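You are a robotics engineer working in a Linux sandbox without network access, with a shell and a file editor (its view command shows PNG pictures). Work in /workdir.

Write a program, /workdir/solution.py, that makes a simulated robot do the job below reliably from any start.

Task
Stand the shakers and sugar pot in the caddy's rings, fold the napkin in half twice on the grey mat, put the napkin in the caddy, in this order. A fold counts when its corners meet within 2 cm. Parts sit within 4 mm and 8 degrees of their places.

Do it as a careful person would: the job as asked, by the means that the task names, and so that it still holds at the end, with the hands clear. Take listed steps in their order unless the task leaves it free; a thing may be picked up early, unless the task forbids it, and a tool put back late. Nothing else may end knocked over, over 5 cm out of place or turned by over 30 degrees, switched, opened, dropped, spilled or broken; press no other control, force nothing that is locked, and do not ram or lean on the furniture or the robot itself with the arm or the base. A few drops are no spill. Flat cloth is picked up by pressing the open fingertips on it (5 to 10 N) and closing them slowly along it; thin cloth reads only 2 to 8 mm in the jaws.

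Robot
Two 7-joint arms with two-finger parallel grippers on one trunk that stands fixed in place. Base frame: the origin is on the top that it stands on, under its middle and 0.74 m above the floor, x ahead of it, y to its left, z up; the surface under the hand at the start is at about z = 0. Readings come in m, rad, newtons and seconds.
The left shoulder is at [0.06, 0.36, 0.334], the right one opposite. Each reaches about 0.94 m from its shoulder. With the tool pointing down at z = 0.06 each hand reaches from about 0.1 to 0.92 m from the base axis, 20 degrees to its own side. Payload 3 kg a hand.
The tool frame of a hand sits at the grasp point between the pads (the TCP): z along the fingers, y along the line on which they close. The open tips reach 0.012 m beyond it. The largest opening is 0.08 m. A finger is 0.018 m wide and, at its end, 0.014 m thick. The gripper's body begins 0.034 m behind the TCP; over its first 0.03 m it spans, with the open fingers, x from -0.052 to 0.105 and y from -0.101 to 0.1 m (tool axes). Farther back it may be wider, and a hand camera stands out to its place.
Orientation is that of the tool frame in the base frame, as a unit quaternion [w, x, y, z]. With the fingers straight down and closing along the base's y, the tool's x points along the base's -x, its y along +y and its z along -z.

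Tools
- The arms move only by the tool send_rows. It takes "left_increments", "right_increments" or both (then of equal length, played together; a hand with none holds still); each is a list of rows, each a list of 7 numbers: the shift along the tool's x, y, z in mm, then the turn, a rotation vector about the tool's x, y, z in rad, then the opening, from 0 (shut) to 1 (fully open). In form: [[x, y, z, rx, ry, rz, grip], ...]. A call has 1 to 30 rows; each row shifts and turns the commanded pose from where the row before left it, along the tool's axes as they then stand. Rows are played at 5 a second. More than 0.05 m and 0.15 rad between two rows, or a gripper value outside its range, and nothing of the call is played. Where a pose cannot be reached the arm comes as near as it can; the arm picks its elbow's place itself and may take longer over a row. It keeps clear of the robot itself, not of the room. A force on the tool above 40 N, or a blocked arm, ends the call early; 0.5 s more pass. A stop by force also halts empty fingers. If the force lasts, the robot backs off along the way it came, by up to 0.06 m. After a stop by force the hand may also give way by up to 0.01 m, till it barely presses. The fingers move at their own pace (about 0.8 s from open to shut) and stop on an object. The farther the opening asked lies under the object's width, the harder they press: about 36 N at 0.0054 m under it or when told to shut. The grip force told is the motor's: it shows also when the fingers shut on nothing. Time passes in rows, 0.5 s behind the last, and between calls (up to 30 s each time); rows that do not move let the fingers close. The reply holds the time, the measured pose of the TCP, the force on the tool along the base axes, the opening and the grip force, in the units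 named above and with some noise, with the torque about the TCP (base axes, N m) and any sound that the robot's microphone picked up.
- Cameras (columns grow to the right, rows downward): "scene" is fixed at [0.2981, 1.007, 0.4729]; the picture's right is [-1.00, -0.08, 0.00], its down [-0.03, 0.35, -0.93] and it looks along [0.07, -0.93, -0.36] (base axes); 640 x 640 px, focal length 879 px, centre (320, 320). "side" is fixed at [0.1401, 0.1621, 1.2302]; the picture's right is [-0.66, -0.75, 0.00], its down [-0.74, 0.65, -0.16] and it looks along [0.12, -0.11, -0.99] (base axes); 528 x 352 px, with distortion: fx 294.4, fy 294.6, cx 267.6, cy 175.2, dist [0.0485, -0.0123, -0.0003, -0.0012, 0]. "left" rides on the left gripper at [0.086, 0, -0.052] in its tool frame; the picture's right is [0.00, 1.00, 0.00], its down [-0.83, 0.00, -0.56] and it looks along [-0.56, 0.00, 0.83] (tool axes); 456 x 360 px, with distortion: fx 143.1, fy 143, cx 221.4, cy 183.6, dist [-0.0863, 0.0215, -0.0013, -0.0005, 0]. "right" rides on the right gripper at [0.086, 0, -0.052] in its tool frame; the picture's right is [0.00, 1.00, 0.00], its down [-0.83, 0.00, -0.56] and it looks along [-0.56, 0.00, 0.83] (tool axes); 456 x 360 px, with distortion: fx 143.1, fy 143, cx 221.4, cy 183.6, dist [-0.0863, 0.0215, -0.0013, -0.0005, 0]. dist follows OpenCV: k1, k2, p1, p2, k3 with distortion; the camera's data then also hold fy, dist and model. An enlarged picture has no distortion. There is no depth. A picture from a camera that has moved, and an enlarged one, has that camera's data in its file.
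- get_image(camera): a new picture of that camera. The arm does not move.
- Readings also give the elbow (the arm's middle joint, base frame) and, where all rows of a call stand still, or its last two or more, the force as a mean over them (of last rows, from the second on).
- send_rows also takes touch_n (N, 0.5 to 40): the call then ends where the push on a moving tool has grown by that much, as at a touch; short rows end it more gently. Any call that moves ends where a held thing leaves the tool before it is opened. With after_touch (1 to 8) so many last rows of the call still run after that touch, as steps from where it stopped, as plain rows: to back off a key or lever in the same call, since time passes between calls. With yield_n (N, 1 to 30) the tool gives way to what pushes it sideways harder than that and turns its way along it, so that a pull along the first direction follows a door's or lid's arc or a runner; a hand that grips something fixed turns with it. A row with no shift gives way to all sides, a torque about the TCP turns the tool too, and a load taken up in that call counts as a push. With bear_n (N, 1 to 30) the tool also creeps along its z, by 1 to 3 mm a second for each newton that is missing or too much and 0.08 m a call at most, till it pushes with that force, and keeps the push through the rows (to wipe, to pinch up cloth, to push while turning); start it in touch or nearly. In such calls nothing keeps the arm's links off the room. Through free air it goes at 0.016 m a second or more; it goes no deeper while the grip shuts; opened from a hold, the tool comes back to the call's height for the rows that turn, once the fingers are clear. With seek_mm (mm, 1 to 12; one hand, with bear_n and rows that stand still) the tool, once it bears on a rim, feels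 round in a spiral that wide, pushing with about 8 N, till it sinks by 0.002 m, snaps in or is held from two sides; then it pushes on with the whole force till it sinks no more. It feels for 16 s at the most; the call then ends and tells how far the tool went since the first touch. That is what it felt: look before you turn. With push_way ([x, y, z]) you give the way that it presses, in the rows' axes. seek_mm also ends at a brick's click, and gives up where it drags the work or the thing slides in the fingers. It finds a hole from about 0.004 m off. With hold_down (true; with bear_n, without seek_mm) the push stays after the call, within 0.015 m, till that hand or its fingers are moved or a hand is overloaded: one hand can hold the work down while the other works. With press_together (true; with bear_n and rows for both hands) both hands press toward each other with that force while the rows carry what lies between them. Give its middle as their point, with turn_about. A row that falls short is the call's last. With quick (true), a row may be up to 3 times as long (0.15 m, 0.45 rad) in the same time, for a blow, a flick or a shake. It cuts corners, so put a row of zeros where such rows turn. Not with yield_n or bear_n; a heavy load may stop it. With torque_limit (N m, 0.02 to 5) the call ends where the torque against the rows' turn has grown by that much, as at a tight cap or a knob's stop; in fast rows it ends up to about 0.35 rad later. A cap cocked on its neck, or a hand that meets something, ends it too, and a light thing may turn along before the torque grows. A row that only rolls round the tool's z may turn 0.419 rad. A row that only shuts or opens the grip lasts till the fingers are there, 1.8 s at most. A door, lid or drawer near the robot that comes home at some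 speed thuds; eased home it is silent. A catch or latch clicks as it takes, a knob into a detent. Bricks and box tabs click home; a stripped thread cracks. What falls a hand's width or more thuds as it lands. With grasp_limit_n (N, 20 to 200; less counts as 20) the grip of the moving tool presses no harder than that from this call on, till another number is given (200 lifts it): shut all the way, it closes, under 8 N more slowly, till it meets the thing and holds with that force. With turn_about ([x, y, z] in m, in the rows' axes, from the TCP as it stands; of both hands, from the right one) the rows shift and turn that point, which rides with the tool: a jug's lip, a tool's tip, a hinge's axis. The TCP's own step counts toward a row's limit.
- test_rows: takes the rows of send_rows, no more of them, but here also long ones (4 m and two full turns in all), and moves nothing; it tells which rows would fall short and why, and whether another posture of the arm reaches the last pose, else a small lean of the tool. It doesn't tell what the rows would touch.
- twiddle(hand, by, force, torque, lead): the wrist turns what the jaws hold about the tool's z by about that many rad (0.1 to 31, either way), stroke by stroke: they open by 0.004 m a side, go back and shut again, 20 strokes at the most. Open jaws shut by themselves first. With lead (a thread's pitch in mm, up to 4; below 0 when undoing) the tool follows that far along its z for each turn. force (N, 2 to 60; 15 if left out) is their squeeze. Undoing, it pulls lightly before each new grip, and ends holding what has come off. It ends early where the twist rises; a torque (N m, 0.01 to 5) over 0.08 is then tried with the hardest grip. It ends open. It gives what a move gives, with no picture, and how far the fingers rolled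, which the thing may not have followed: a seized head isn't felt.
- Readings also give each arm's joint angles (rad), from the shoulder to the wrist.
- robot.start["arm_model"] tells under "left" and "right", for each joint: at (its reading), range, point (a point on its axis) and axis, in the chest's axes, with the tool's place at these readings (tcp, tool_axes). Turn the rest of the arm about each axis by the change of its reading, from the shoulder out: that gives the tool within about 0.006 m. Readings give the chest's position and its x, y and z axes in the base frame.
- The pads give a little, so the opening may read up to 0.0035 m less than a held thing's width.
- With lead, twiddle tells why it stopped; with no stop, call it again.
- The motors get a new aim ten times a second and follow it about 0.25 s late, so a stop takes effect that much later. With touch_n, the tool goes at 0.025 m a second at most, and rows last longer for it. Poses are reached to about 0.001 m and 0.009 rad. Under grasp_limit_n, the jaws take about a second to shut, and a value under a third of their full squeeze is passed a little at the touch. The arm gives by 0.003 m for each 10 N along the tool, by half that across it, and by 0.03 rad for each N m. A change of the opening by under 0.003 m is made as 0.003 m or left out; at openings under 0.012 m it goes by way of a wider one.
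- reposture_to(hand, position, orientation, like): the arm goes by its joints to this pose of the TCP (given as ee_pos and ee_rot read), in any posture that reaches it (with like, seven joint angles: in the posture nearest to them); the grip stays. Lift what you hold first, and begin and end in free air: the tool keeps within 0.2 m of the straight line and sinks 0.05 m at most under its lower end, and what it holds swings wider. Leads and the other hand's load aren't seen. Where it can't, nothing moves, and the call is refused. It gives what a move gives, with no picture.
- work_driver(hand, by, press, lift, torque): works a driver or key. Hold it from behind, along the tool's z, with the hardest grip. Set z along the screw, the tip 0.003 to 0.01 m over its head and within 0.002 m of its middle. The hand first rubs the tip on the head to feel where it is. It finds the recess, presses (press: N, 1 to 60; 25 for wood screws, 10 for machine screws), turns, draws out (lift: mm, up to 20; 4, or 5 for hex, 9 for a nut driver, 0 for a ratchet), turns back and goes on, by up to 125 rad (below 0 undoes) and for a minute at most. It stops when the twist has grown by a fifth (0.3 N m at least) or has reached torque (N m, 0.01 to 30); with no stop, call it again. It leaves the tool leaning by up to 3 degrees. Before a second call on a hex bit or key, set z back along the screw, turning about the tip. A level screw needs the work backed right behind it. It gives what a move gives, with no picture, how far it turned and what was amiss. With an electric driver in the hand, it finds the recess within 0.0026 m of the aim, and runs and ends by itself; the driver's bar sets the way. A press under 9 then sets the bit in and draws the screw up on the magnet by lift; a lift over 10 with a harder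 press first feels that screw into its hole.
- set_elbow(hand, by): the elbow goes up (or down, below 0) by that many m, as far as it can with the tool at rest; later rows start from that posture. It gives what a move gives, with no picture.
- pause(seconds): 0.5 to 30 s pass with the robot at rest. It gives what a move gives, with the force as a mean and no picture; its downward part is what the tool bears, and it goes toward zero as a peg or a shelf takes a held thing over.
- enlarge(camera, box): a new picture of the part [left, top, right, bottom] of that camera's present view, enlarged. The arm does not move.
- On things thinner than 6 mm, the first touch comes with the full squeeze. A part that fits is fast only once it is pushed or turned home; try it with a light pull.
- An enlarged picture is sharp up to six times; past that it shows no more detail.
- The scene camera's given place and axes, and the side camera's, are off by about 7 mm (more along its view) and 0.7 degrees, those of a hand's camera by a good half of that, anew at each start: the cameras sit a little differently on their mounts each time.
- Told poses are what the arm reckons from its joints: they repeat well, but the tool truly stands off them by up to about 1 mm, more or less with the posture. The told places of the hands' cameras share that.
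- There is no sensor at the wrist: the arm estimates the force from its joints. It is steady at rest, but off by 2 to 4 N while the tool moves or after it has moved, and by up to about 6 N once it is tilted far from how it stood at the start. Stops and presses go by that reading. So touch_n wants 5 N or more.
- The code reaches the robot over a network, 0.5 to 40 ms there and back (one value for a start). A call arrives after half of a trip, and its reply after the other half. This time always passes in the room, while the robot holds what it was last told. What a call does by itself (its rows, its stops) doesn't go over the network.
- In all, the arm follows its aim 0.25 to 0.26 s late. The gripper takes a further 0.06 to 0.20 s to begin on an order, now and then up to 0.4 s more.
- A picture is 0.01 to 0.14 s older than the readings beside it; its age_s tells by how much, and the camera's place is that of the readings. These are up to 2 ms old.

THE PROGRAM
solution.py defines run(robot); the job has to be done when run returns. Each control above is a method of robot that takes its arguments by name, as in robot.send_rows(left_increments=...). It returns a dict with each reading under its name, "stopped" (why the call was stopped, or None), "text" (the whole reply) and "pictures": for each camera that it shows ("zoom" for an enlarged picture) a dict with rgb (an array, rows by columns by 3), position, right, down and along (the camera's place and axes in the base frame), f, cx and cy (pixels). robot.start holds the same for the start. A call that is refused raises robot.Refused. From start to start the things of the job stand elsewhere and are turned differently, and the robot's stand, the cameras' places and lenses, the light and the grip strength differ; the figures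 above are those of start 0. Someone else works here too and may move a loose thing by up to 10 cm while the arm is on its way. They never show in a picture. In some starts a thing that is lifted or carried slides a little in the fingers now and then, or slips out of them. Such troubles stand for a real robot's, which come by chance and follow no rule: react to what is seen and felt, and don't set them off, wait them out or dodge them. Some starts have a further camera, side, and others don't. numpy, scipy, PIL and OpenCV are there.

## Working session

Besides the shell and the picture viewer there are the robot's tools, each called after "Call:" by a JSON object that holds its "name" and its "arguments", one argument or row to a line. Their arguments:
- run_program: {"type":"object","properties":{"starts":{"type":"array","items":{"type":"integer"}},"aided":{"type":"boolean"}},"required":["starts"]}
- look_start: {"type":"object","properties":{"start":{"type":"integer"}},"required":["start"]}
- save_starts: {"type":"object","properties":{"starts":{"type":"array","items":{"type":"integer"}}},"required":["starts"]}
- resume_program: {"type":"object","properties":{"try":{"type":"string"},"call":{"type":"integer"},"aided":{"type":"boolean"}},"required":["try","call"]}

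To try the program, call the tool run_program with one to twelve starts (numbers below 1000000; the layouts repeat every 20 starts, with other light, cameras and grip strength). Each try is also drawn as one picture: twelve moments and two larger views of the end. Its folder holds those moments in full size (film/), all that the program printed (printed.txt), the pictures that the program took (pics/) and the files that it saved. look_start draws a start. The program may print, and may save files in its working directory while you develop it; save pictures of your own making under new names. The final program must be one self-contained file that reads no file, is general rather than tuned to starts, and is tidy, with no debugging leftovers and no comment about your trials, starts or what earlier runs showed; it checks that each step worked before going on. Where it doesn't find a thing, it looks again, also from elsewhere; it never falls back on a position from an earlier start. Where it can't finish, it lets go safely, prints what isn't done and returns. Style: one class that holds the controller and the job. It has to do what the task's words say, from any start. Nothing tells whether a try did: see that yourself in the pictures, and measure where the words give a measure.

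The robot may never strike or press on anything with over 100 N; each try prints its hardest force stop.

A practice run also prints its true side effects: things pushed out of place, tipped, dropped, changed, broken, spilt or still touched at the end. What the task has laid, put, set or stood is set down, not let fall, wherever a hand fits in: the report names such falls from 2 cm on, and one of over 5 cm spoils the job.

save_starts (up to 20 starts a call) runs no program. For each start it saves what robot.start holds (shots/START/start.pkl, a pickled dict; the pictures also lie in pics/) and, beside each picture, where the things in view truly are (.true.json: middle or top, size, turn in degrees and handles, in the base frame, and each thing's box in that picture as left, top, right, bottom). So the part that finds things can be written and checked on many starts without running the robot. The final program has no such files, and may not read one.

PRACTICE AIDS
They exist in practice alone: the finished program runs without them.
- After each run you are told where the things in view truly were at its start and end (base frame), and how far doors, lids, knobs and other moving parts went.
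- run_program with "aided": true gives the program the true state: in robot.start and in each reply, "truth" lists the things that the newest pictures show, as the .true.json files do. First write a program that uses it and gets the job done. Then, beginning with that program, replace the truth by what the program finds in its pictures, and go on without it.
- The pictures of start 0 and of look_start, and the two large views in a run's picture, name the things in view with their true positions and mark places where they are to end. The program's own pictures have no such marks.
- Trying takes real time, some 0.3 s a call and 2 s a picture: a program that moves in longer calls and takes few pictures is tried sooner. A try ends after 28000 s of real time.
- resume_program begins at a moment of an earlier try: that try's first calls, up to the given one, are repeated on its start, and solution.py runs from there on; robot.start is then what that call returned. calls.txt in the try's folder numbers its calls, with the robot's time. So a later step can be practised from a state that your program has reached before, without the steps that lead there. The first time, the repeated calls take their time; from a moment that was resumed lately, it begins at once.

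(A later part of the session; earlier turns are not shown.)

View /workdir/v/m.png

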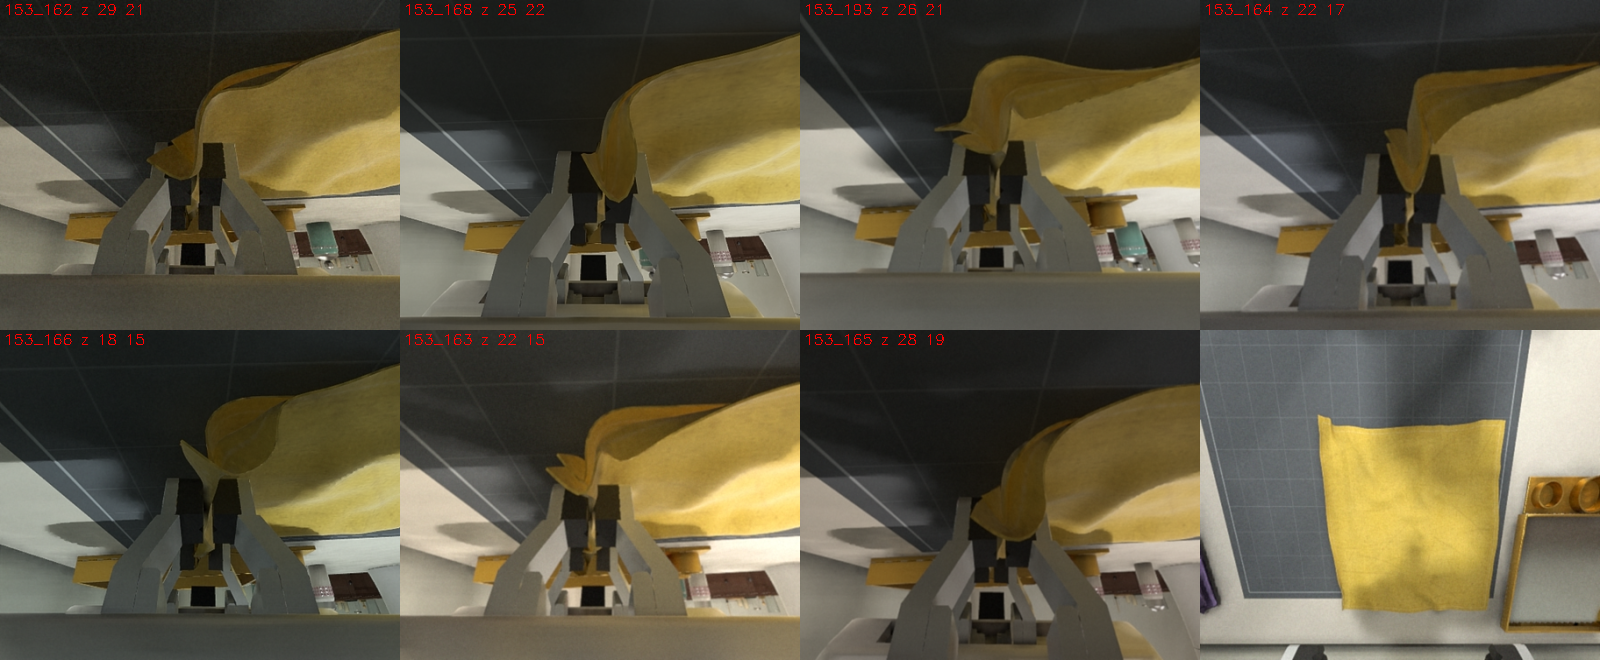

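```bash
cd /workdir && ls && cat e.py && wc -l src/* && cat mkfinal.sh mk.sh
```

```text
R50.npy
base.py
cl.py
cv.pkl
cv.py
cv2.pkl
cv2s.py
det.py
det2.py
det3.py
det4.py
det5.py
det6.py
det7.py
det8.py
det9.py
dev.py
e.py
e106.py
e109.py
e110.py
ed.py
f1.py
f2.py
f3.py
fallback_145.py
final.py
fn.py
k4.py
k5.py
k6.py
k7.py
k8.py
kin.py
kl.sh
ks.py
lg.sh
lib.py
lint.py
m1.py
m2.py
mk.sh
mkcv.py
mkfinal.sh
mont.py
mounts018.pkl
nv.py
nv2.py
ortho.py
ov.py
pics
pk.py
pv.py
q1.py
q2.py
q3.py
q4.py
runs
rv.py
s1.py
s10.py
s11.py
s12.py
s13.py
s14.py
s15.py
s16.py
s17.py
s18.py
s19.py
s2.py
s20.py
s21.py
s22.py
s23.py
s24.py
s25.py
s26.py
s27.py
s28.py
s29.py
s3.py
s30.py
s31.py
s32.py
s33.py
s34.py
s35.py
s36.py
s37.py
s38.py
s39.py
s4.py
s40.py
s41.py
s42.py
s43.py
s44.py
s45.py
s46.py
s47.py
s48.py
s49.py
s5.py
s50.py
s51.py
s52.py
s53.py
s54.py
s55.npy
s55.py
s56.py
s57.py
s58.py
s6.py
s7.py
s8.py
s9.py
shots
sn.py
solution.py
sp.py
src
src_direct
st.py
start0
sv.py
t.py
t_cal.py
tb.sh
v
FORCE = False
@guarded
def run(robot):
    global FORCE, THIN_PINCH
    job = begin(robot); V = layout(job) % 2 if layout(job) != 13 else 0
    print('VAR', V)
    if V: FORCE, THIN_PINCH = True, 1.0
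    skip_things(job); job.serve_napkin()
   12 src/00_head.py
   65 src/05_const.py
   70 src/10_geom.py
  126 src/20_pics.py
  183 src/30_things.py
  202 src/40_napkin.py
   43 src/45_hand.py
  193 src/60_ctrl.py
  253 src/70_stand.py
  520 src/80_napkin.py
    4 src/90_run.py
 1671 total
cd /workdir; cat src/[0-9]*.py | grep -v '#D$' > final.py; cp final.py solution.py; python3 -m pyflakes solution.py; wc -l solution.py; awk 'length>120{print FILENAME": "FNR}' solution.py
cd /workdir; cat src/[0-8]*.py dev.py e.py > solution.py; python3 -c "import ast;ast.parse(open('solution.py').read())"; python3 -m pyflakes solution.py 2>/dev/null | grep -v "imported but\|redefinition" | head
```

```bash
cd /workdir && cat src/80_napkin.py
```

```text
    # ------------------------------------------------------------ handling cloth

    def on_mat(self, ahead, from_left):
        """The place on the mat that lies so far ahead of its middle and so far in from its left edge."""
        return in_frame(self.mat, (ahead, self.mat[4] / 2 - from_left))

    def lane(self, far, ahead):
        """A place for the napkin's middle line, far in from the mat's left edge and at least so far from the trunk."""
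        return self.on_mat(max(0.02, ahead - self.mat[0]), far)

    def lane_end(self):
        """How far in from the mat's left edge both hands can go together."""
        return min(0.315, self.on_mat(0.0, 0.0)[1] - self.shoulder["right"][1] - 0.03)

    def cloth_in(self, view, z):
        return outline_of(view, hide_caddy(view, cloth_mask(view), self.caddy), z)

    def see_napkin(self):
        """The outline of the whole napkin, from above."""
        self.park("left")
        centres = [self.on_mat(-0.1, -0.1), self.on_mat(0.02, 0.2), self.caddy[:2], self.on_mat(-0.05, -0.25),
                   self.on_mat(0.02, 0.38)]
        for centre in centres if self.napkin is None else [self.napkin] + centres:
            for half in (0.27, 0.33):
                stand = np.clip(centre, self.on_mat(-0.03, 0.33), [self.on_mat(0.1, 0.0)[0], self.caddy[1]])
                view = self.look_from_above("right", centre, half, stand - centre + [0.05, 0.0], top=0.02)
                z = LAYER * 2 ** self.folds
                outline = self.cloth_in(view, z)
                if outline is None or area_of(outline) < 0.08 * NAPKIN ** 2:
                    break
                pixels, centre = project(view, at(outline, z)), outline.mean(0)
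                if pixels.min() > 3 and np.all(pixels.max(0) < np.array(view["rgb"].shape[1::-1]) - 4):
                    self.napkin = centre
                    trueK(self, "seen%d" % self.folds, False)  #D
                    return outline
        raise RuntimeError("the napkin wasn't found")

    def edge_grip(self, hand, corner, way, backs, pitches=(0.0, 0.25, -0.2), margin=MARGIN):
        """A grip beside a corner, on the edge that leaves it anticlockwise (way 1) or clockwise (-1); None if none.

        The back of the hand faces along that edge (back 1) or the other way (-1).
        """
        along, inward = turned(corner.inward, -way * np.pi / 4), turned(corner.inward, way * np.pi / 4)
        if corner.point[1] < self.on_mat(0.0, self.mat[4] - 0.04)[1]:
            return None
        for pitch, run_up, back in product(pitches, (RUN_UP, 0.014, 0.008), backs):
            grip = Grip(corner.point + margin * along + FLAP * inward, inward, along,
                        pointing_down(heading(back * along), pitch), FLAP, margin, FLAP + run_up)
            position, rotation, opening = astride(grip, z=0.004)
            points = position + rotation.apply(hand_points(opening))
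            own, other = (length(position[:2] - self.shoulder[side][:2]) for side in (hand, OTHER[hand]))
            if (own > 0.37 and other > 0.26 and self.reaches(hand, position, rotation)
                    and clearance(points, self.posts(None), self.fence()) > 0.003):
                return grip
        return None

    def way_to(self, hand, grip):
        """Poses from where the hand is to above a grip; the turning is done a little short of it."""
        position, rotation, opening = astride(grip, z=0.07)
        return [(*pose, opening) for pose in self.route(hand, self.pose(hand), (position - [0.015, 0.0, 0.0], rotation),
                                                        CLEAR_HEIGHT)]

    def approach(self, grips):
        """Ways to above some grips, taken together or one hand first, after which the arms can pinch; None if none."""
        for waiting in (None, *grips) if len(grips) > 1 else (None,):
            wait = [(None,)] * (3 if waiting else 0)
            ways = {hand: wait + self.way_to(hand, grip) if hand == waiting else self.way_to(hand, grip) + wait
                    for hand, grip in grips.items()}
            if self.feasible({hand: ways[hand] + [astride(grip), (at(grip.place, 0.12),)]
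                              for hand, grip in grips.items()}):
                return ways
        return None

    def hover(self, grips):
        self.move(self.approach(grips) or {hand: self.way_to(hand, grip) for hand, grip in grips.items()})

    def aim(self, grips, layers):
        """Hover over grips and fit them to the napkin's edges as the hands see them from there."""
        self.hover(grips)
        aimed = {}
        for hand, grip in grips.items():
            view = self.look(hand, shifted(grip, -grip.flap / 2).place, 0.03 + max(grip.flap, grip.margin))
            z = LAYER * (1 + layers) / 2
            side = edge_offset(view, shifted(grip, -0.008, -grip.margin).place, -grip.along, z)
            inside = max(0.0, 0.012 - grip.margin - (side or 0.0))
            front = edge_offset(view, shifted(grip, -grip.flap, inside).place, -grip.inward, z)
            print("aim", hand, front, side)  #D
            if front is None or (side is None and grip.margin < FOLD_MARGIN):
                raise RuntimeError("the napkin isn't where it was")
            outside = (view["eye"][:2] - grip.place) @ grip.along < 0
            aimed[hand] = shifted(grip, -front, -(side or 0.0) * outside)
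        trueK(self, "aimed", False); print("w aim", *[(shifted(g, -g.flap, -g.margin).place * 1000).round() for g in aimed.values()])  #D
        return aimed

    def pinch(self, grips, layers=1):
        """Pick up the cloth from above some grips; a hand that misses it tries again farther in."""
        for hand in grips:
            self.bend_wrist(hand)
        for deeper in (0.0, 0.012):
            missing = {hand: shifted(grip, deeper)._replace(flap=grip.flap + deeper, gap=grip.gap + deeper)
                       for hand, grip in grips.items() if not self.holds_cloth(hand)}
            if missing:
                self.close_on(missing, layers)
                grips = {**grips, **missing}
        self.held = list(grips)
        self.check_hold()
        return grips

    def bend_wrist(self, hand):
        """Swing the elbow out if the wrist is nearly straight: like that the arm can't tell how hard it presses."""
        if abs(self.reading[hand + "_joint angles"][5]) < 0.3:
            self.reading = self.robot.set_elbow(hand=hand, by=-0.05)

    def close_on(self, grips, layers):
        """Press the open fingertips down and bring the outer one slowly to the inner one."""
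        down, left = [(1.0, z) for z in (0.04, 0.03, 0.02, 0.008, 0.003, 0.0, 0.0, 0.0)], 1.0
        rows = round(max(grip.gap for grip in grips.values()) / 0.0045)
        for _ in range(3):
            closing = [(part, 0.0) for part in np.linspace(left, 0, 2 + int(rows * left))[1:]]
            if self.attempt(self.move, {hand: [astride(grip, layers, *station) for station in down + closing]
                                        for hand, grip in grips.items()}, grasp_limit_n=200):
                break
            down, left = [], min(1.0, max(self.width(hand) / grip.gap for hand, grip in grips.items()))
        print("press", [(self.position(hand)[2], self.reading[hand + "_ft_force"][2], self.reading[hand + "_joint angles"][5]) for hand in grips])  #D
        self.opening.update(dict.fromkeys(grips, 0.0))
        self.attempt(self.move, {hand: [(self.position(hand) + z * UP,) for z in (0.006, 0.014)] for hand in grips})
        print("w pinch", [self.width(hand) for hand in grips]); print("tcp", [self.position(h).tolist() for h in HANDS])  #D

    def holds_cloth(self, hand):
        return self.opening[hand] == 0 and self.width(hand) > 0.0006

    def check_hold(self):
        if not all(self.holds_cloth(hand) for hand in self.held):
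            raise RuntimeError("the napkin isn't in the fingers")

    def carry(self, grips, stations, step=0.015):
        """Take the hands through stations, each the arguments of a waypoint relative to their grips."""
        self.move({hand: [waypoint(grip, *station) for station in stations] for hand, grip in grips.items()}, step)
        self.check_hold()

    def drop_edge(self, grips, layers):
        """Set the held edge down at the grips, on top of some layers, let it go, smooth it and lift the hands."""
        floor = LAYER * layers
        self.carry(grips, ((0.0, floor + 0.007), (0.0, floor + 0.002)))
        trueK(self, "laid")  #D
        self.held = []
        self.carry(grips, [(0.005, floor + 0.002, 0.01), *[(0.011, floor + 0.003, 0.026)] * 2,
                           (0.011, floor + 0.035, 0.026)], 0.02)
        if layers == 4: trueK(self, "let")  #D
        self.smooth({hand: shifted(grip, grip.flap) for hand, grip in grips.items()}, layers)
        self.lift_hands(grips)
        if layers == 4: trueK(self, "smoothed")  #D
        for hand, grip in sorted(grips.items(), reverse=True):
            if grip.margin > 0.03:
                self.smooth_corner(hand, grip, layers)

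    def smooth_corner(self, hand, grip, layers):
        """Stroke out the corner beside the place of a grip."""
        outward = unit(grip.inward - grip.along)
        yaw = yaw_of(grip.rotation) + wrap(heading(outward) - heading(grip.inward))
        corner = grip._replace(place=shifted(grip, grip.flap, -grip.margin).place, inward=outward,
                               rotation=pointing_down(yaw))
        if hand == "left":
            self.park("right")
        above = waypoint(corner, -STROKE, 0.08)
        self.move({hand: [(at(above[0], 0.14), corner.rotation), above]})
        self.bend_wrist(hand)
        self.smooth({hand: corner}, layers)
        self.lift_hands([hand])

    def smooth(self, grips, layers):
        """Pin the cloth with one fingertip, a stroke short of the grips, and stroke it out to them with the other."""
        down = [(-STROKE, LAYER * layers + z, 0.0) for z in (0.035, 0.035, 0.02, 0.008, 0.003)]
        stroke = [(opening / 2 - STROKE, SQUASHED * layers + 0.00025, opening, 0.0055)
                  for opening in (0.0, *np.linspace(0.0, FULL_OPENING, 12), FULL_OPENING)]
        self.attempt(self.carry, grips, down + stroke, 0.02)

    def lay_edge(self, grips):
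        """Make the next fold: bring the held edge down on the free one in an arc, and leave it there."""
        print("w at", *[(shifted(g, g.flap, -g.margin).place * 1000).round() for g in grips.values()])  #D
        layers = 2 * 2 ** self.folds
        grips = {hand: shifted(grip, *ALLOWANCES[self.folds][hand]) for hand, grip in grips.items()}
        self.carry(grips, [(-short, LAYER * layers + z) for short, z in LANDINGS[self.folds]])
        self.folds += 1
        self.drop_edge(grips, layers)

    def lift_hands(self, hands):
        """Lift hands from the cloth; the left one backs out from under the right arm as it rises."""
        ways = {"left": ((0.0, 0.0, 0.035), (0.0, 0.02, 0.06), (0.0, 0.13, 0.17)),
                "right": ((0.0, 0.0, 0.035), (0.0, 0.0, 0.08), (-0.02, 0.0, 0.2))}
        self.move({hand: [(at(self.position(hand)[:2] + (x, y), max(z, self.position(hand)[2])),)
                          for x, y, z in ways[hand]] for hand in hands})

    # ------------------------------------------------------------ spreading the napkin

    def novelty(self, point):
        return -0.35 * sum(length(point - place) < 0.04 for place in self.tried)

    def slide_across(self, corners):
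        """Press the shut fingertips on a corner and slide the napkin by it to the other side of the mat."""
        beside = self.napkin[1] > self.on_mat(0.0, 0.0)[1]
        goals = [self.on_mat(0.535 - self.mat[0], 0.4), self.on_mat(-0.04, 0.42), self.on_mat(0.1, 0.1), self.on_mat(-0.08, 0.08)]
        goal = max(goals, key=lambda place: length(place - self.napkin))
        for corner in sorted(corners, key=lambda c: c.inward @ unit(goal - c.point) - c.merit - self.novelty(c.point)):
            for hand, way in ((hand, way) for hand in HANDS[::-1] for way in ((-1,) if beside else (-1, 1))):
                grip = self.edge_grip(hand, corner, way, (1, -1), margin=SLIDE_MARGIN)
                if grip and self.reaches(hand, at(goal, 0.02), grip.rotation):
                    self.tried.append(corner.point)
                    self.park(OTHER[hand])
                    self.hover({hand: grip})
                    self.bend_wrist(hand)
                    grip = shifted(grip, -0.015)
                    self.carry({hand: grip}, [(0.0, z) for z in (0.06, 0.06, 0.04, 0.02, 0.008, 0.003, 0.0005, 0.0005)], 0.045)
                    way = [grip.place + (goal - grip.place) * [part ** 2, part] for part in np.linspace(0.2, 1, 5)]
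                    self.move({hand: [waypoint(grip._replace(place=place), 0.0, 0.0005) for place in way]}, 0.02)
                    self.napkin, self.tried = goal - 0.2 * unit(goal - grip.place), []
                    self.lift_hands([hand])
                    return
        raise RuntimeError("no corner of the napkin can be reached")

    def corner_pair(self, corners, rim, flat):
        """The two corners likeliest to be neighbours, and grips for both hands at them; None if there are none."""
        pairs = []
        for first in corners:
            for second in corners:
                span = length(second.point - first.point)
                way = 1 if (second.index - first.index) % rim < rim / 2 else -1
                if 0.21 < span < NAPKIN + 0.035 and unit(second.point - first.point) @ unit([1.0, -1.0]) > -0.35:
                    margin = FOLD_MARGIN if flat else MARGIN
                    apart = np.interp(span - 2 * margin, (0.194, 0.254), (0.2, 0.0))
                    merit = sum(corner.merit + self.novelty(corner.point) * (not flat) for corner in (first, second))
                    merit += 3 * min(span, NAPKIN) + (second.point - first.point)[0] / span
                    for lean in (0.0, 0.25):
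                        grips = {"left": self.edge_grip("left", first, way, (1,), (-apart - lean, 0.0, 0.25), margin),
                                 "right": self.edge_grip("right", second, -way, (-1,), (apart, 0.25, -0.2), margin)}
                        if all(grips.values()):
                            pairs.append((merit - 0.1 * lean, [first.point, second.point], grips))
        pairs.sort(key=lambda pair: -pair[0])
        return next((pair[1:] for pair in pairs if self.approach(pair[-1])), None)

    def stretch(self, grips):
        """Press the shut fingertips on two corners and draw them apart, which opens pleats between them."""
        grips = {hand: shifted(grip, 0.012 - grip.flap, 0.008 - grip.margin) for hand, grip in grips.items()}
        slack = NAPKIN - 0.01 - length(grips["right"].place - grips["left"].place)
        pressed = SQUASHED - 0.001
        self.hover(grips)
        self.move({hand: [waypoint(grip, 0.0, z) for z in (0.05, 0.05, 0.04, 0.02, 0.008, 0.003, pressed, pressed)]
                   + [waypoint(shifted(grip, -0.4 * part * slack, -part * share * slack), 0.0, pressed)
< truncated lines 250-259 >
...elf.shoulder["right"][1], (0.07, 0.22), (0.8, 0.0))
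            pitch += side * np.interp(length(span), (0.21, 0.29), (0.22, 0.0))
            return (at(middle + side * span / 2, z),
                    leaning(pointing_down(heading(span), pitch), lean * (0.85 - 0.15 * side), -side * left_of(span)))

        self.move({hand: [pose(side, *station) for station in stations] for hand, side in zip(HANDS, (-1, 1))},
                  *arguments, **options)
        self.check_hold()

    def span(self):
        return (self.position("right") - self.position("left"))[:2]

    def as_held(self, grips):
        """Grips of a long edge, moved to where the upright hands now hold it."""
        along = unit(self.span())
        return {hand: grip._replace(place=self.position(hand)[:2], inward=-left_of(along), along=way * along,
                                    rotation=self.rotation(hand)) for (hand, grip), way in zip(grips.items(), (1, -1))}

    def hang(self, grips):
        """Lift the napkin by two pinched corners and pull it taut over the mat's left edge. Returns the hands' span."""
        across, start = direction(self.mat[2]), self.lane(0.02, 0.412)
        span, full = grips["right"].place - grips["left"].place, NAPKIN - sum(grip.margin for grip in grips.values())
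        middle, width = grips["left"].place + span / 2, min(length(span), full - 0.009) - 0.003
        aside = middle + [0.0, max(0.0, start[1] - 0.07 - grips["left"].place[1])]
        self.swing([(middle, max(0.05, self.position("left")[2]), span, None), (aside, 0.17, span, 0.15),
                    ((aside + start) / 2, 0.28, width * unit(unit(span) + across), 0.4),
                    (start, 0.37, width * across, 0.4)], 0.035)
        for _ in range(2):
            if length(self.span()) < full - 0.008:
                self.swing([(start, 0.37, (full + 0.016) * across, None)], touch_n=5)
        print("w span", self.span(), [self.reading[hand + "_ft_force"] for hand in HANDS])  #D
        return (length(self.span()) - 0.004) * across

    def lay_out(self, grips, span):
        """Lay the hanging napkin out over the mat from left to right, which turns it over, and let go."""
        end, ahead = self.lane_end() + 0.02, min(0.29, self.fence() - 0.415) + length(span) / 2
        self.swing([(self.lane(far, ahead), z, span, lean) for far, z, lean in (*UNFURL, (end - 0.025, 0.05, 0.0))], 0.03)
        self.napkin, self.turns = self.lane(0.2, ahead), self.turns + 1
        grips = {hand: shifted(grip, 0.025) for hand, grip in self.as_held(grips).items()}
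        self.tried = [shifted(grip, grip.flap, -grip.margin).place for grip in grips.values()]
        self.drop_edge(grips, 1)

    # ------------------------------------------------------------ folding

    def corners_near(self, expected, reach, half):
        """The ends of the napkin's free edge, each as the hand on its side sees it; None for one that doesn't lie well."""
        along, found = unit(expected[1] - expected[0]), []
        for hand, place, side in zip(HANDS, expected, (-1, 1)):
            outline = self.cloth_in(self.look(hand, place, half), 0.007)
            corners = [corner for corner in ([] if outline is None else corners_of(outline))
                       if length(corner.point - place) < reach and corner.inward @ (left_of(along) - side * along) > 1.0]
            print("w free", hand, (place * 1000).round(), [((c.point * 1000).round(), round(c.merit, 2)) for c in corners])  #D
            best = max(corners, key=lambda corner: corner.merit, default=None)
            found.append(best if best and best.merit > 0.2 else None)
        trueK(self, "mid", False)  #D
        return found

    def fold_over(self, grips):
        """Trail the spread napkin toward the mat's left edge by the held edge, and lay that on the free one.

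        Returns False, with the edge still held, if the free one doesn't lie straight.
        """
        far, span = self.lane_end(), length(self.span()) * direction(self.mat[2])
        self.swing([((self.position("left") + self.position("right"))[:2] / 2, 0.06, self.span(), None)]
                   + [(self.lane(far - back, 0.39), z, span, 0.0) for back, z in DRAPE], 0.02)
        middle = self.lane(far - 0.07, 0.39)
        free = self.corners_near([middle + side * unit(span) * NAPKIN / 2 for side in (-1, 1)], 0.07, 0.11)
        if not all(free) or length(free[1].point - free[0].point) < NAPKIN * (0.92 if self.turns < TURNS else 0.85):
            return False
        ends = [corner.point for corner in free]
        self.napkin = np.mean(ends, 0) + NAPKIN / 4 * left_of(unit(span))
        self.lay_edge(over_edge(self.as_held(grips), ends))
        return True

    def fold_once(self, outline):
        """Bring the napkin a stage nearer to its first fold: onto the mat, spread out, or folded."""
        corners = corners_of(outline)
        share = area_of(outline) / NAPKIN ** 2
        ready = is_flat(corners, share) and is_askew(outline) if self.turns < TURNS else share > 0.85
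        print("open", round(share, 2), ready, is_flat(corners, share), [((c.point * 1000).round().astype(int).tolist(), round(c.merit, 2)) for c in corners])  #D
        pair = self.corner_pair(corners, len(outline), ready) if share > 0.33 else None
        if pair is None:
            return self.slide_across(corners)
        points, grips = pair
        self.stretched = not self.stretched and share > 0.6 and length(points[1] - points[0]) < NAPKIN - 0.025
        if self.stretched:
            return self.stretch(grips)
        self.tried += points
        if ready and grips["left"].inward[1] < -0.8:
            keep(self)  #D
            grips = self.pinch(self.aim(grips, 1))
            trueK(self, "held")  #D
            if self.fold_over(grips):
                return
        else:
            self.hover(grips)
            grips = self.pinch(grips)
        self.lay_out(grips, self.hang(grips))

    def fold_again(self, corners):
        """Fold the far end of the halved napkin onto its near end, after drawing that away from the trunk."""
        grips = self.pinch(back_to_back(self.aim(far_edge_grips(corners), 2)), 2)
        right = grips["right"]
        self.look("right", shifted(right, 0.0, -0.02).place, 0.03, 0.05)  #D
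        trueK(self, "held", False)  #D
        if FORCE and self.take_again(grips, 2):  #D
            return  #D
        top = right.place[0] - min(self.fence() - 0.11, 0.6)
        expected = corners[0] - ((corners[0] - right.place) @ right.inward - top - 0.2) * right.inward
        self.carry(grips, [(0.0, 0.02)] + [(top + ahead, z) for ahead, z in RAISING])
        corner = self.near_corner(right, expected, 0.07)
        trueK(self, "mid", False)  #D
        if corner is None:
            raise RuntimeError("the near end of the napkin doesn't lie well")
        self.napkin = corner + NAPKIN / 4 * (right.along - right.inward)
        self.lay_edge(moved(grips, corner - shifted(right, right.flap, -right.margin).place))

    def near_corner(self, grip, expected, reach):
        """The near right corner of the halved napkin, seen past the right hand's grip; None if it isn't within reach."""
        outline = self.cloth_in(self.look("right", expected, 0.04 + reach), 0.005)
        corner = None if outline is None else corner_toward(outline, grip.inward - grip.along)
        return None if corner is None or length(corner - expected) > reach else corner

    def put_in_caddy(self, corners):
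        """Pinch all layers at the napkin's closed edge and trail it low over the tray's wall."""
        self.park("right")
        self.hover({"left": spine_grip(corners)})
        view = self.look("left", corners.mean(0), 0.13)
        outline = self.cloth_in(view, 4 * LAYER)
        print("aim4", None if outline is None else ((quadrangle(outline) - corners) * 1000).round().tolist())  #D
        if outline is None or length(quadrangle(outline)[2:].mean(0) - corners[2:].mean(0)) > 0.02:
            raise RuntimeError("the napkin isn't where it was")
        grip = self.pinch({"left": spine_grip(corners)}, 4)["left"]
        trueK(self, "held")  #D
        if self.width("left") < THIN_PINCH and self.take_again({"left": grip}, 4):
            return
        end = grip._replace(place=in_frame(self.caddy, (0.016, 0.06)),
                            inward=-left_of(direction(self.caddy[2])), rotation=pointing_down(self.caddy[2]))
        before = waypoint(end, 0.25, TRAIL)
        self.move({"left": [waypoint(grip, -0.01, 0.025), (at((grip.place + before[0][:2]) / 2, TRAIL),), before]}, 0.012)
        self.check_hold()
        self.napkin = self.caddy[:2]
        trueK(self, "before")  #D
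        self.carry({"left": end}, OVER_RIM, 0.01)
        trueK(self, "laid")  #D
        self.undo_pinch({"left": end}, 4, 0.035, CADDY_FLOOR)

    def undo_pinch(self, grips, layers, wide, floor=0.0):
        """Let go of the cloth by the reverse of the stroke that gathered it."""
        self.held, floor = [], floor + layers * SQUASHED - 0.002
        self.attempt(self.carry, grips, [(0.0, floor + 0.003)] + [(-part * wide / 2, floor, part * wide)
                                                                  for part in (0.0, *np.linspace(0, 1, 12), 1.0)])
        self.move({hand: [(self.position(hand) + z * UP,) for z in (0.01, 0.03)] for hand in grips}, 0.02)
        self.lift_hands(grips)

    def take_again(self, grips, layers):
        """Put down a doubtful pinch, but only once for so many layers. Returns whether it did."""
        if layers in self.retaken:
            return False
        self.retaken.add(layers)
        self.undo_pinch(grips, layers, grips["left"].flap - 0.003)
        trueK(self, "undone")  #D
        return True

    def in_caddy(self, outline):
        """Whether an outline is that of the folded napkin, lying within the tray's walls."""
        box = bounding_box(outline)
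        reach = np.abs(self.in_tray_frame(outline)).max()
        print("tray", box, reach, area_of(outline) / NAPKIN ** 2)  #D
        return reach < TRAY_HALF + 0.003 and area_of(outline) > max(0.14 * NAPKIN ** 2, 0.75 * box[3] * box[4])

    def in_tray_frame(self, points):
        return turned(points - self.caddy[:2], -self.caddy[2])

    def see_corners(self, near):
        """Look closely at the stack of corners in the tray. Returns its tips and its top corner, in the tray's frame."""
        inward, corner = direction(self.caddy[2] + np.pi / 4), in_frame(self.caddy, near)
        self.travel("right", at(corner + 0.086 * inward, 0.105), pointing_down(heading(inward)), FULL_OPENING, 0.105)
        view = self.look("right", corner + 0.02 * inward, 0.055, 0.02)
        outline = self.cloth_in(view, CADDY_FLOOR + 0.003)
        if outline is None:
            raise RuntimeError("the napkin isn't where it was")
        tips = stack_tips(self.in_tray_frame(outline))
        return tips, top_corner(view, self.caddy, tips.min(0))

    def nudge(self, place, shift):
        """Press the shut fingertips on the napkin at a place in the tray, and draw its upper layers along."""
        place = np.maximum(place, NUDGE_BOUNDS - np.minimum(shift, 0))
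        grip = Grip(in_frame(self.caddy, place), unit(turned(shift, self.caddy[2])), None,
                    pointing_down(self.caddy[2] + np.pi), 0.0, 0.0, 0.0)
        pressed, far = CADDY_FLOOR + 0.0012, length(shift)
        self.travel("right", *waypoint(grip, 0.0, 0.05), height=0.105)
        self.bend_wrist("right")
        self.carry({"right": grip}, [(0.0, pressed + z) for z in (0.03, 0.02, 0.012, 0.006, 0.002, 0.0, 0.0)]
                   + [(part * far, pressed) for part in (0.25, 0.5, 0.75, 1.0, 1.0, 1.0)]
                   + [(far, pressed + z) for z in (0.003, 0.01, 0.03, 0.07)], 0.02)

    def square_up(self, outline):
        """Draw the upper corners back onto the lower ones, if the way over the tray's wall has shifted them."""
        tips, draws = stack_tips(self.in_tray_frame(outline)), 0
        for _ in range(NUDGES):
            tips, top = self.see_corners(tips.min(0))
            trueK(self, "tray%d" % _, False); print("w stack", (in_frame(self.caddy, tips) * 1000).round().tolist(), top is not None and (in_frame(self.caddy, top) * 1000).round())  #D
            if top is None:
                return
            fan = tips[tips[:, 0].argmin()] - tips[tips[:, 1].argmin()]
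            miss = tips.min(0) + TOP_INSET - [0.0, min(0.8 * max(0.0, fan[1] - 0.01), 0.012)] - top
            if fan[0] < -0.014 and draws < 2 and miss[1] > -0.008:
                draws += 1
                print("w set far")  #D
                self.nudge(tips.min(0) + [0.1, 0.035], np.array([0.012, 0.0]))
            elif length(miss) > 0.006:
                print("w set", (miss * 1000).round())  #D
                self.nudge(top + (0.024 if miss[1] < -0.005 else 0.045), miss * min(1.0, 0.025 / length(miss)))
            else:
                return

    def release_cloth(self):
        """After a trouble: bring down what is still held of the napkin, let it go and take the hands away."""
        holding, self.held = [hand for hand in HANDS if self.holds_cloth(hand) and hand in self.held], []
        if holding:
            self.attempt(self.move, {hand: [(at(self.position(hand), 0.04),)] for hand in holding}, touch_n=12)
            self.attempt(self.set_opening, dict.fromkeys(holding, 0.03))
        low = [hand for hand in HANDS if self.position(hand)[2] < CLEAR_HEIGHT - 0.01]
        if low:
            self.attempt(self.lift_hands, low)
        self.park_both()

    def serve_napkin(self):
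        for _ in range(ROUNDS):
            try:
                outline = self.see_napkin()
                if self.folds == 2 and self.in_caddy(outline):
                    if self.squared:
                        return
                    self.squared = True
                    self.square_up(outline)
                    continue
                if self.folds == 1 and not is_folded(outline, 1):
                    self.folds = 0
                keep(self)  #D
                if self.folds == 0:
                    self.fold_once(outline)
                elif self.folds == 1:
                    self.fold_again(quadrangle(outline))
                else:
                    self.put_in_caddy(quadrangle(outline))
            except (RuntimeError, self.robot.Refused) as trouble:
                print(f"Trouble: {trouble}")
                self.release_cloth()
        raise RuntimeError("the napkin isn't folded and in the caddy")

    # ------------------------------------------------------------ the job

    def do(self):
        try:
            self.find_workplace()
            self.stand_things()
            self.serve_napkin()
        except (RuntimeError, self.robot.Refused) as trouble:
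            print(f"Not done: {trouble}")
        self.park_both()
```

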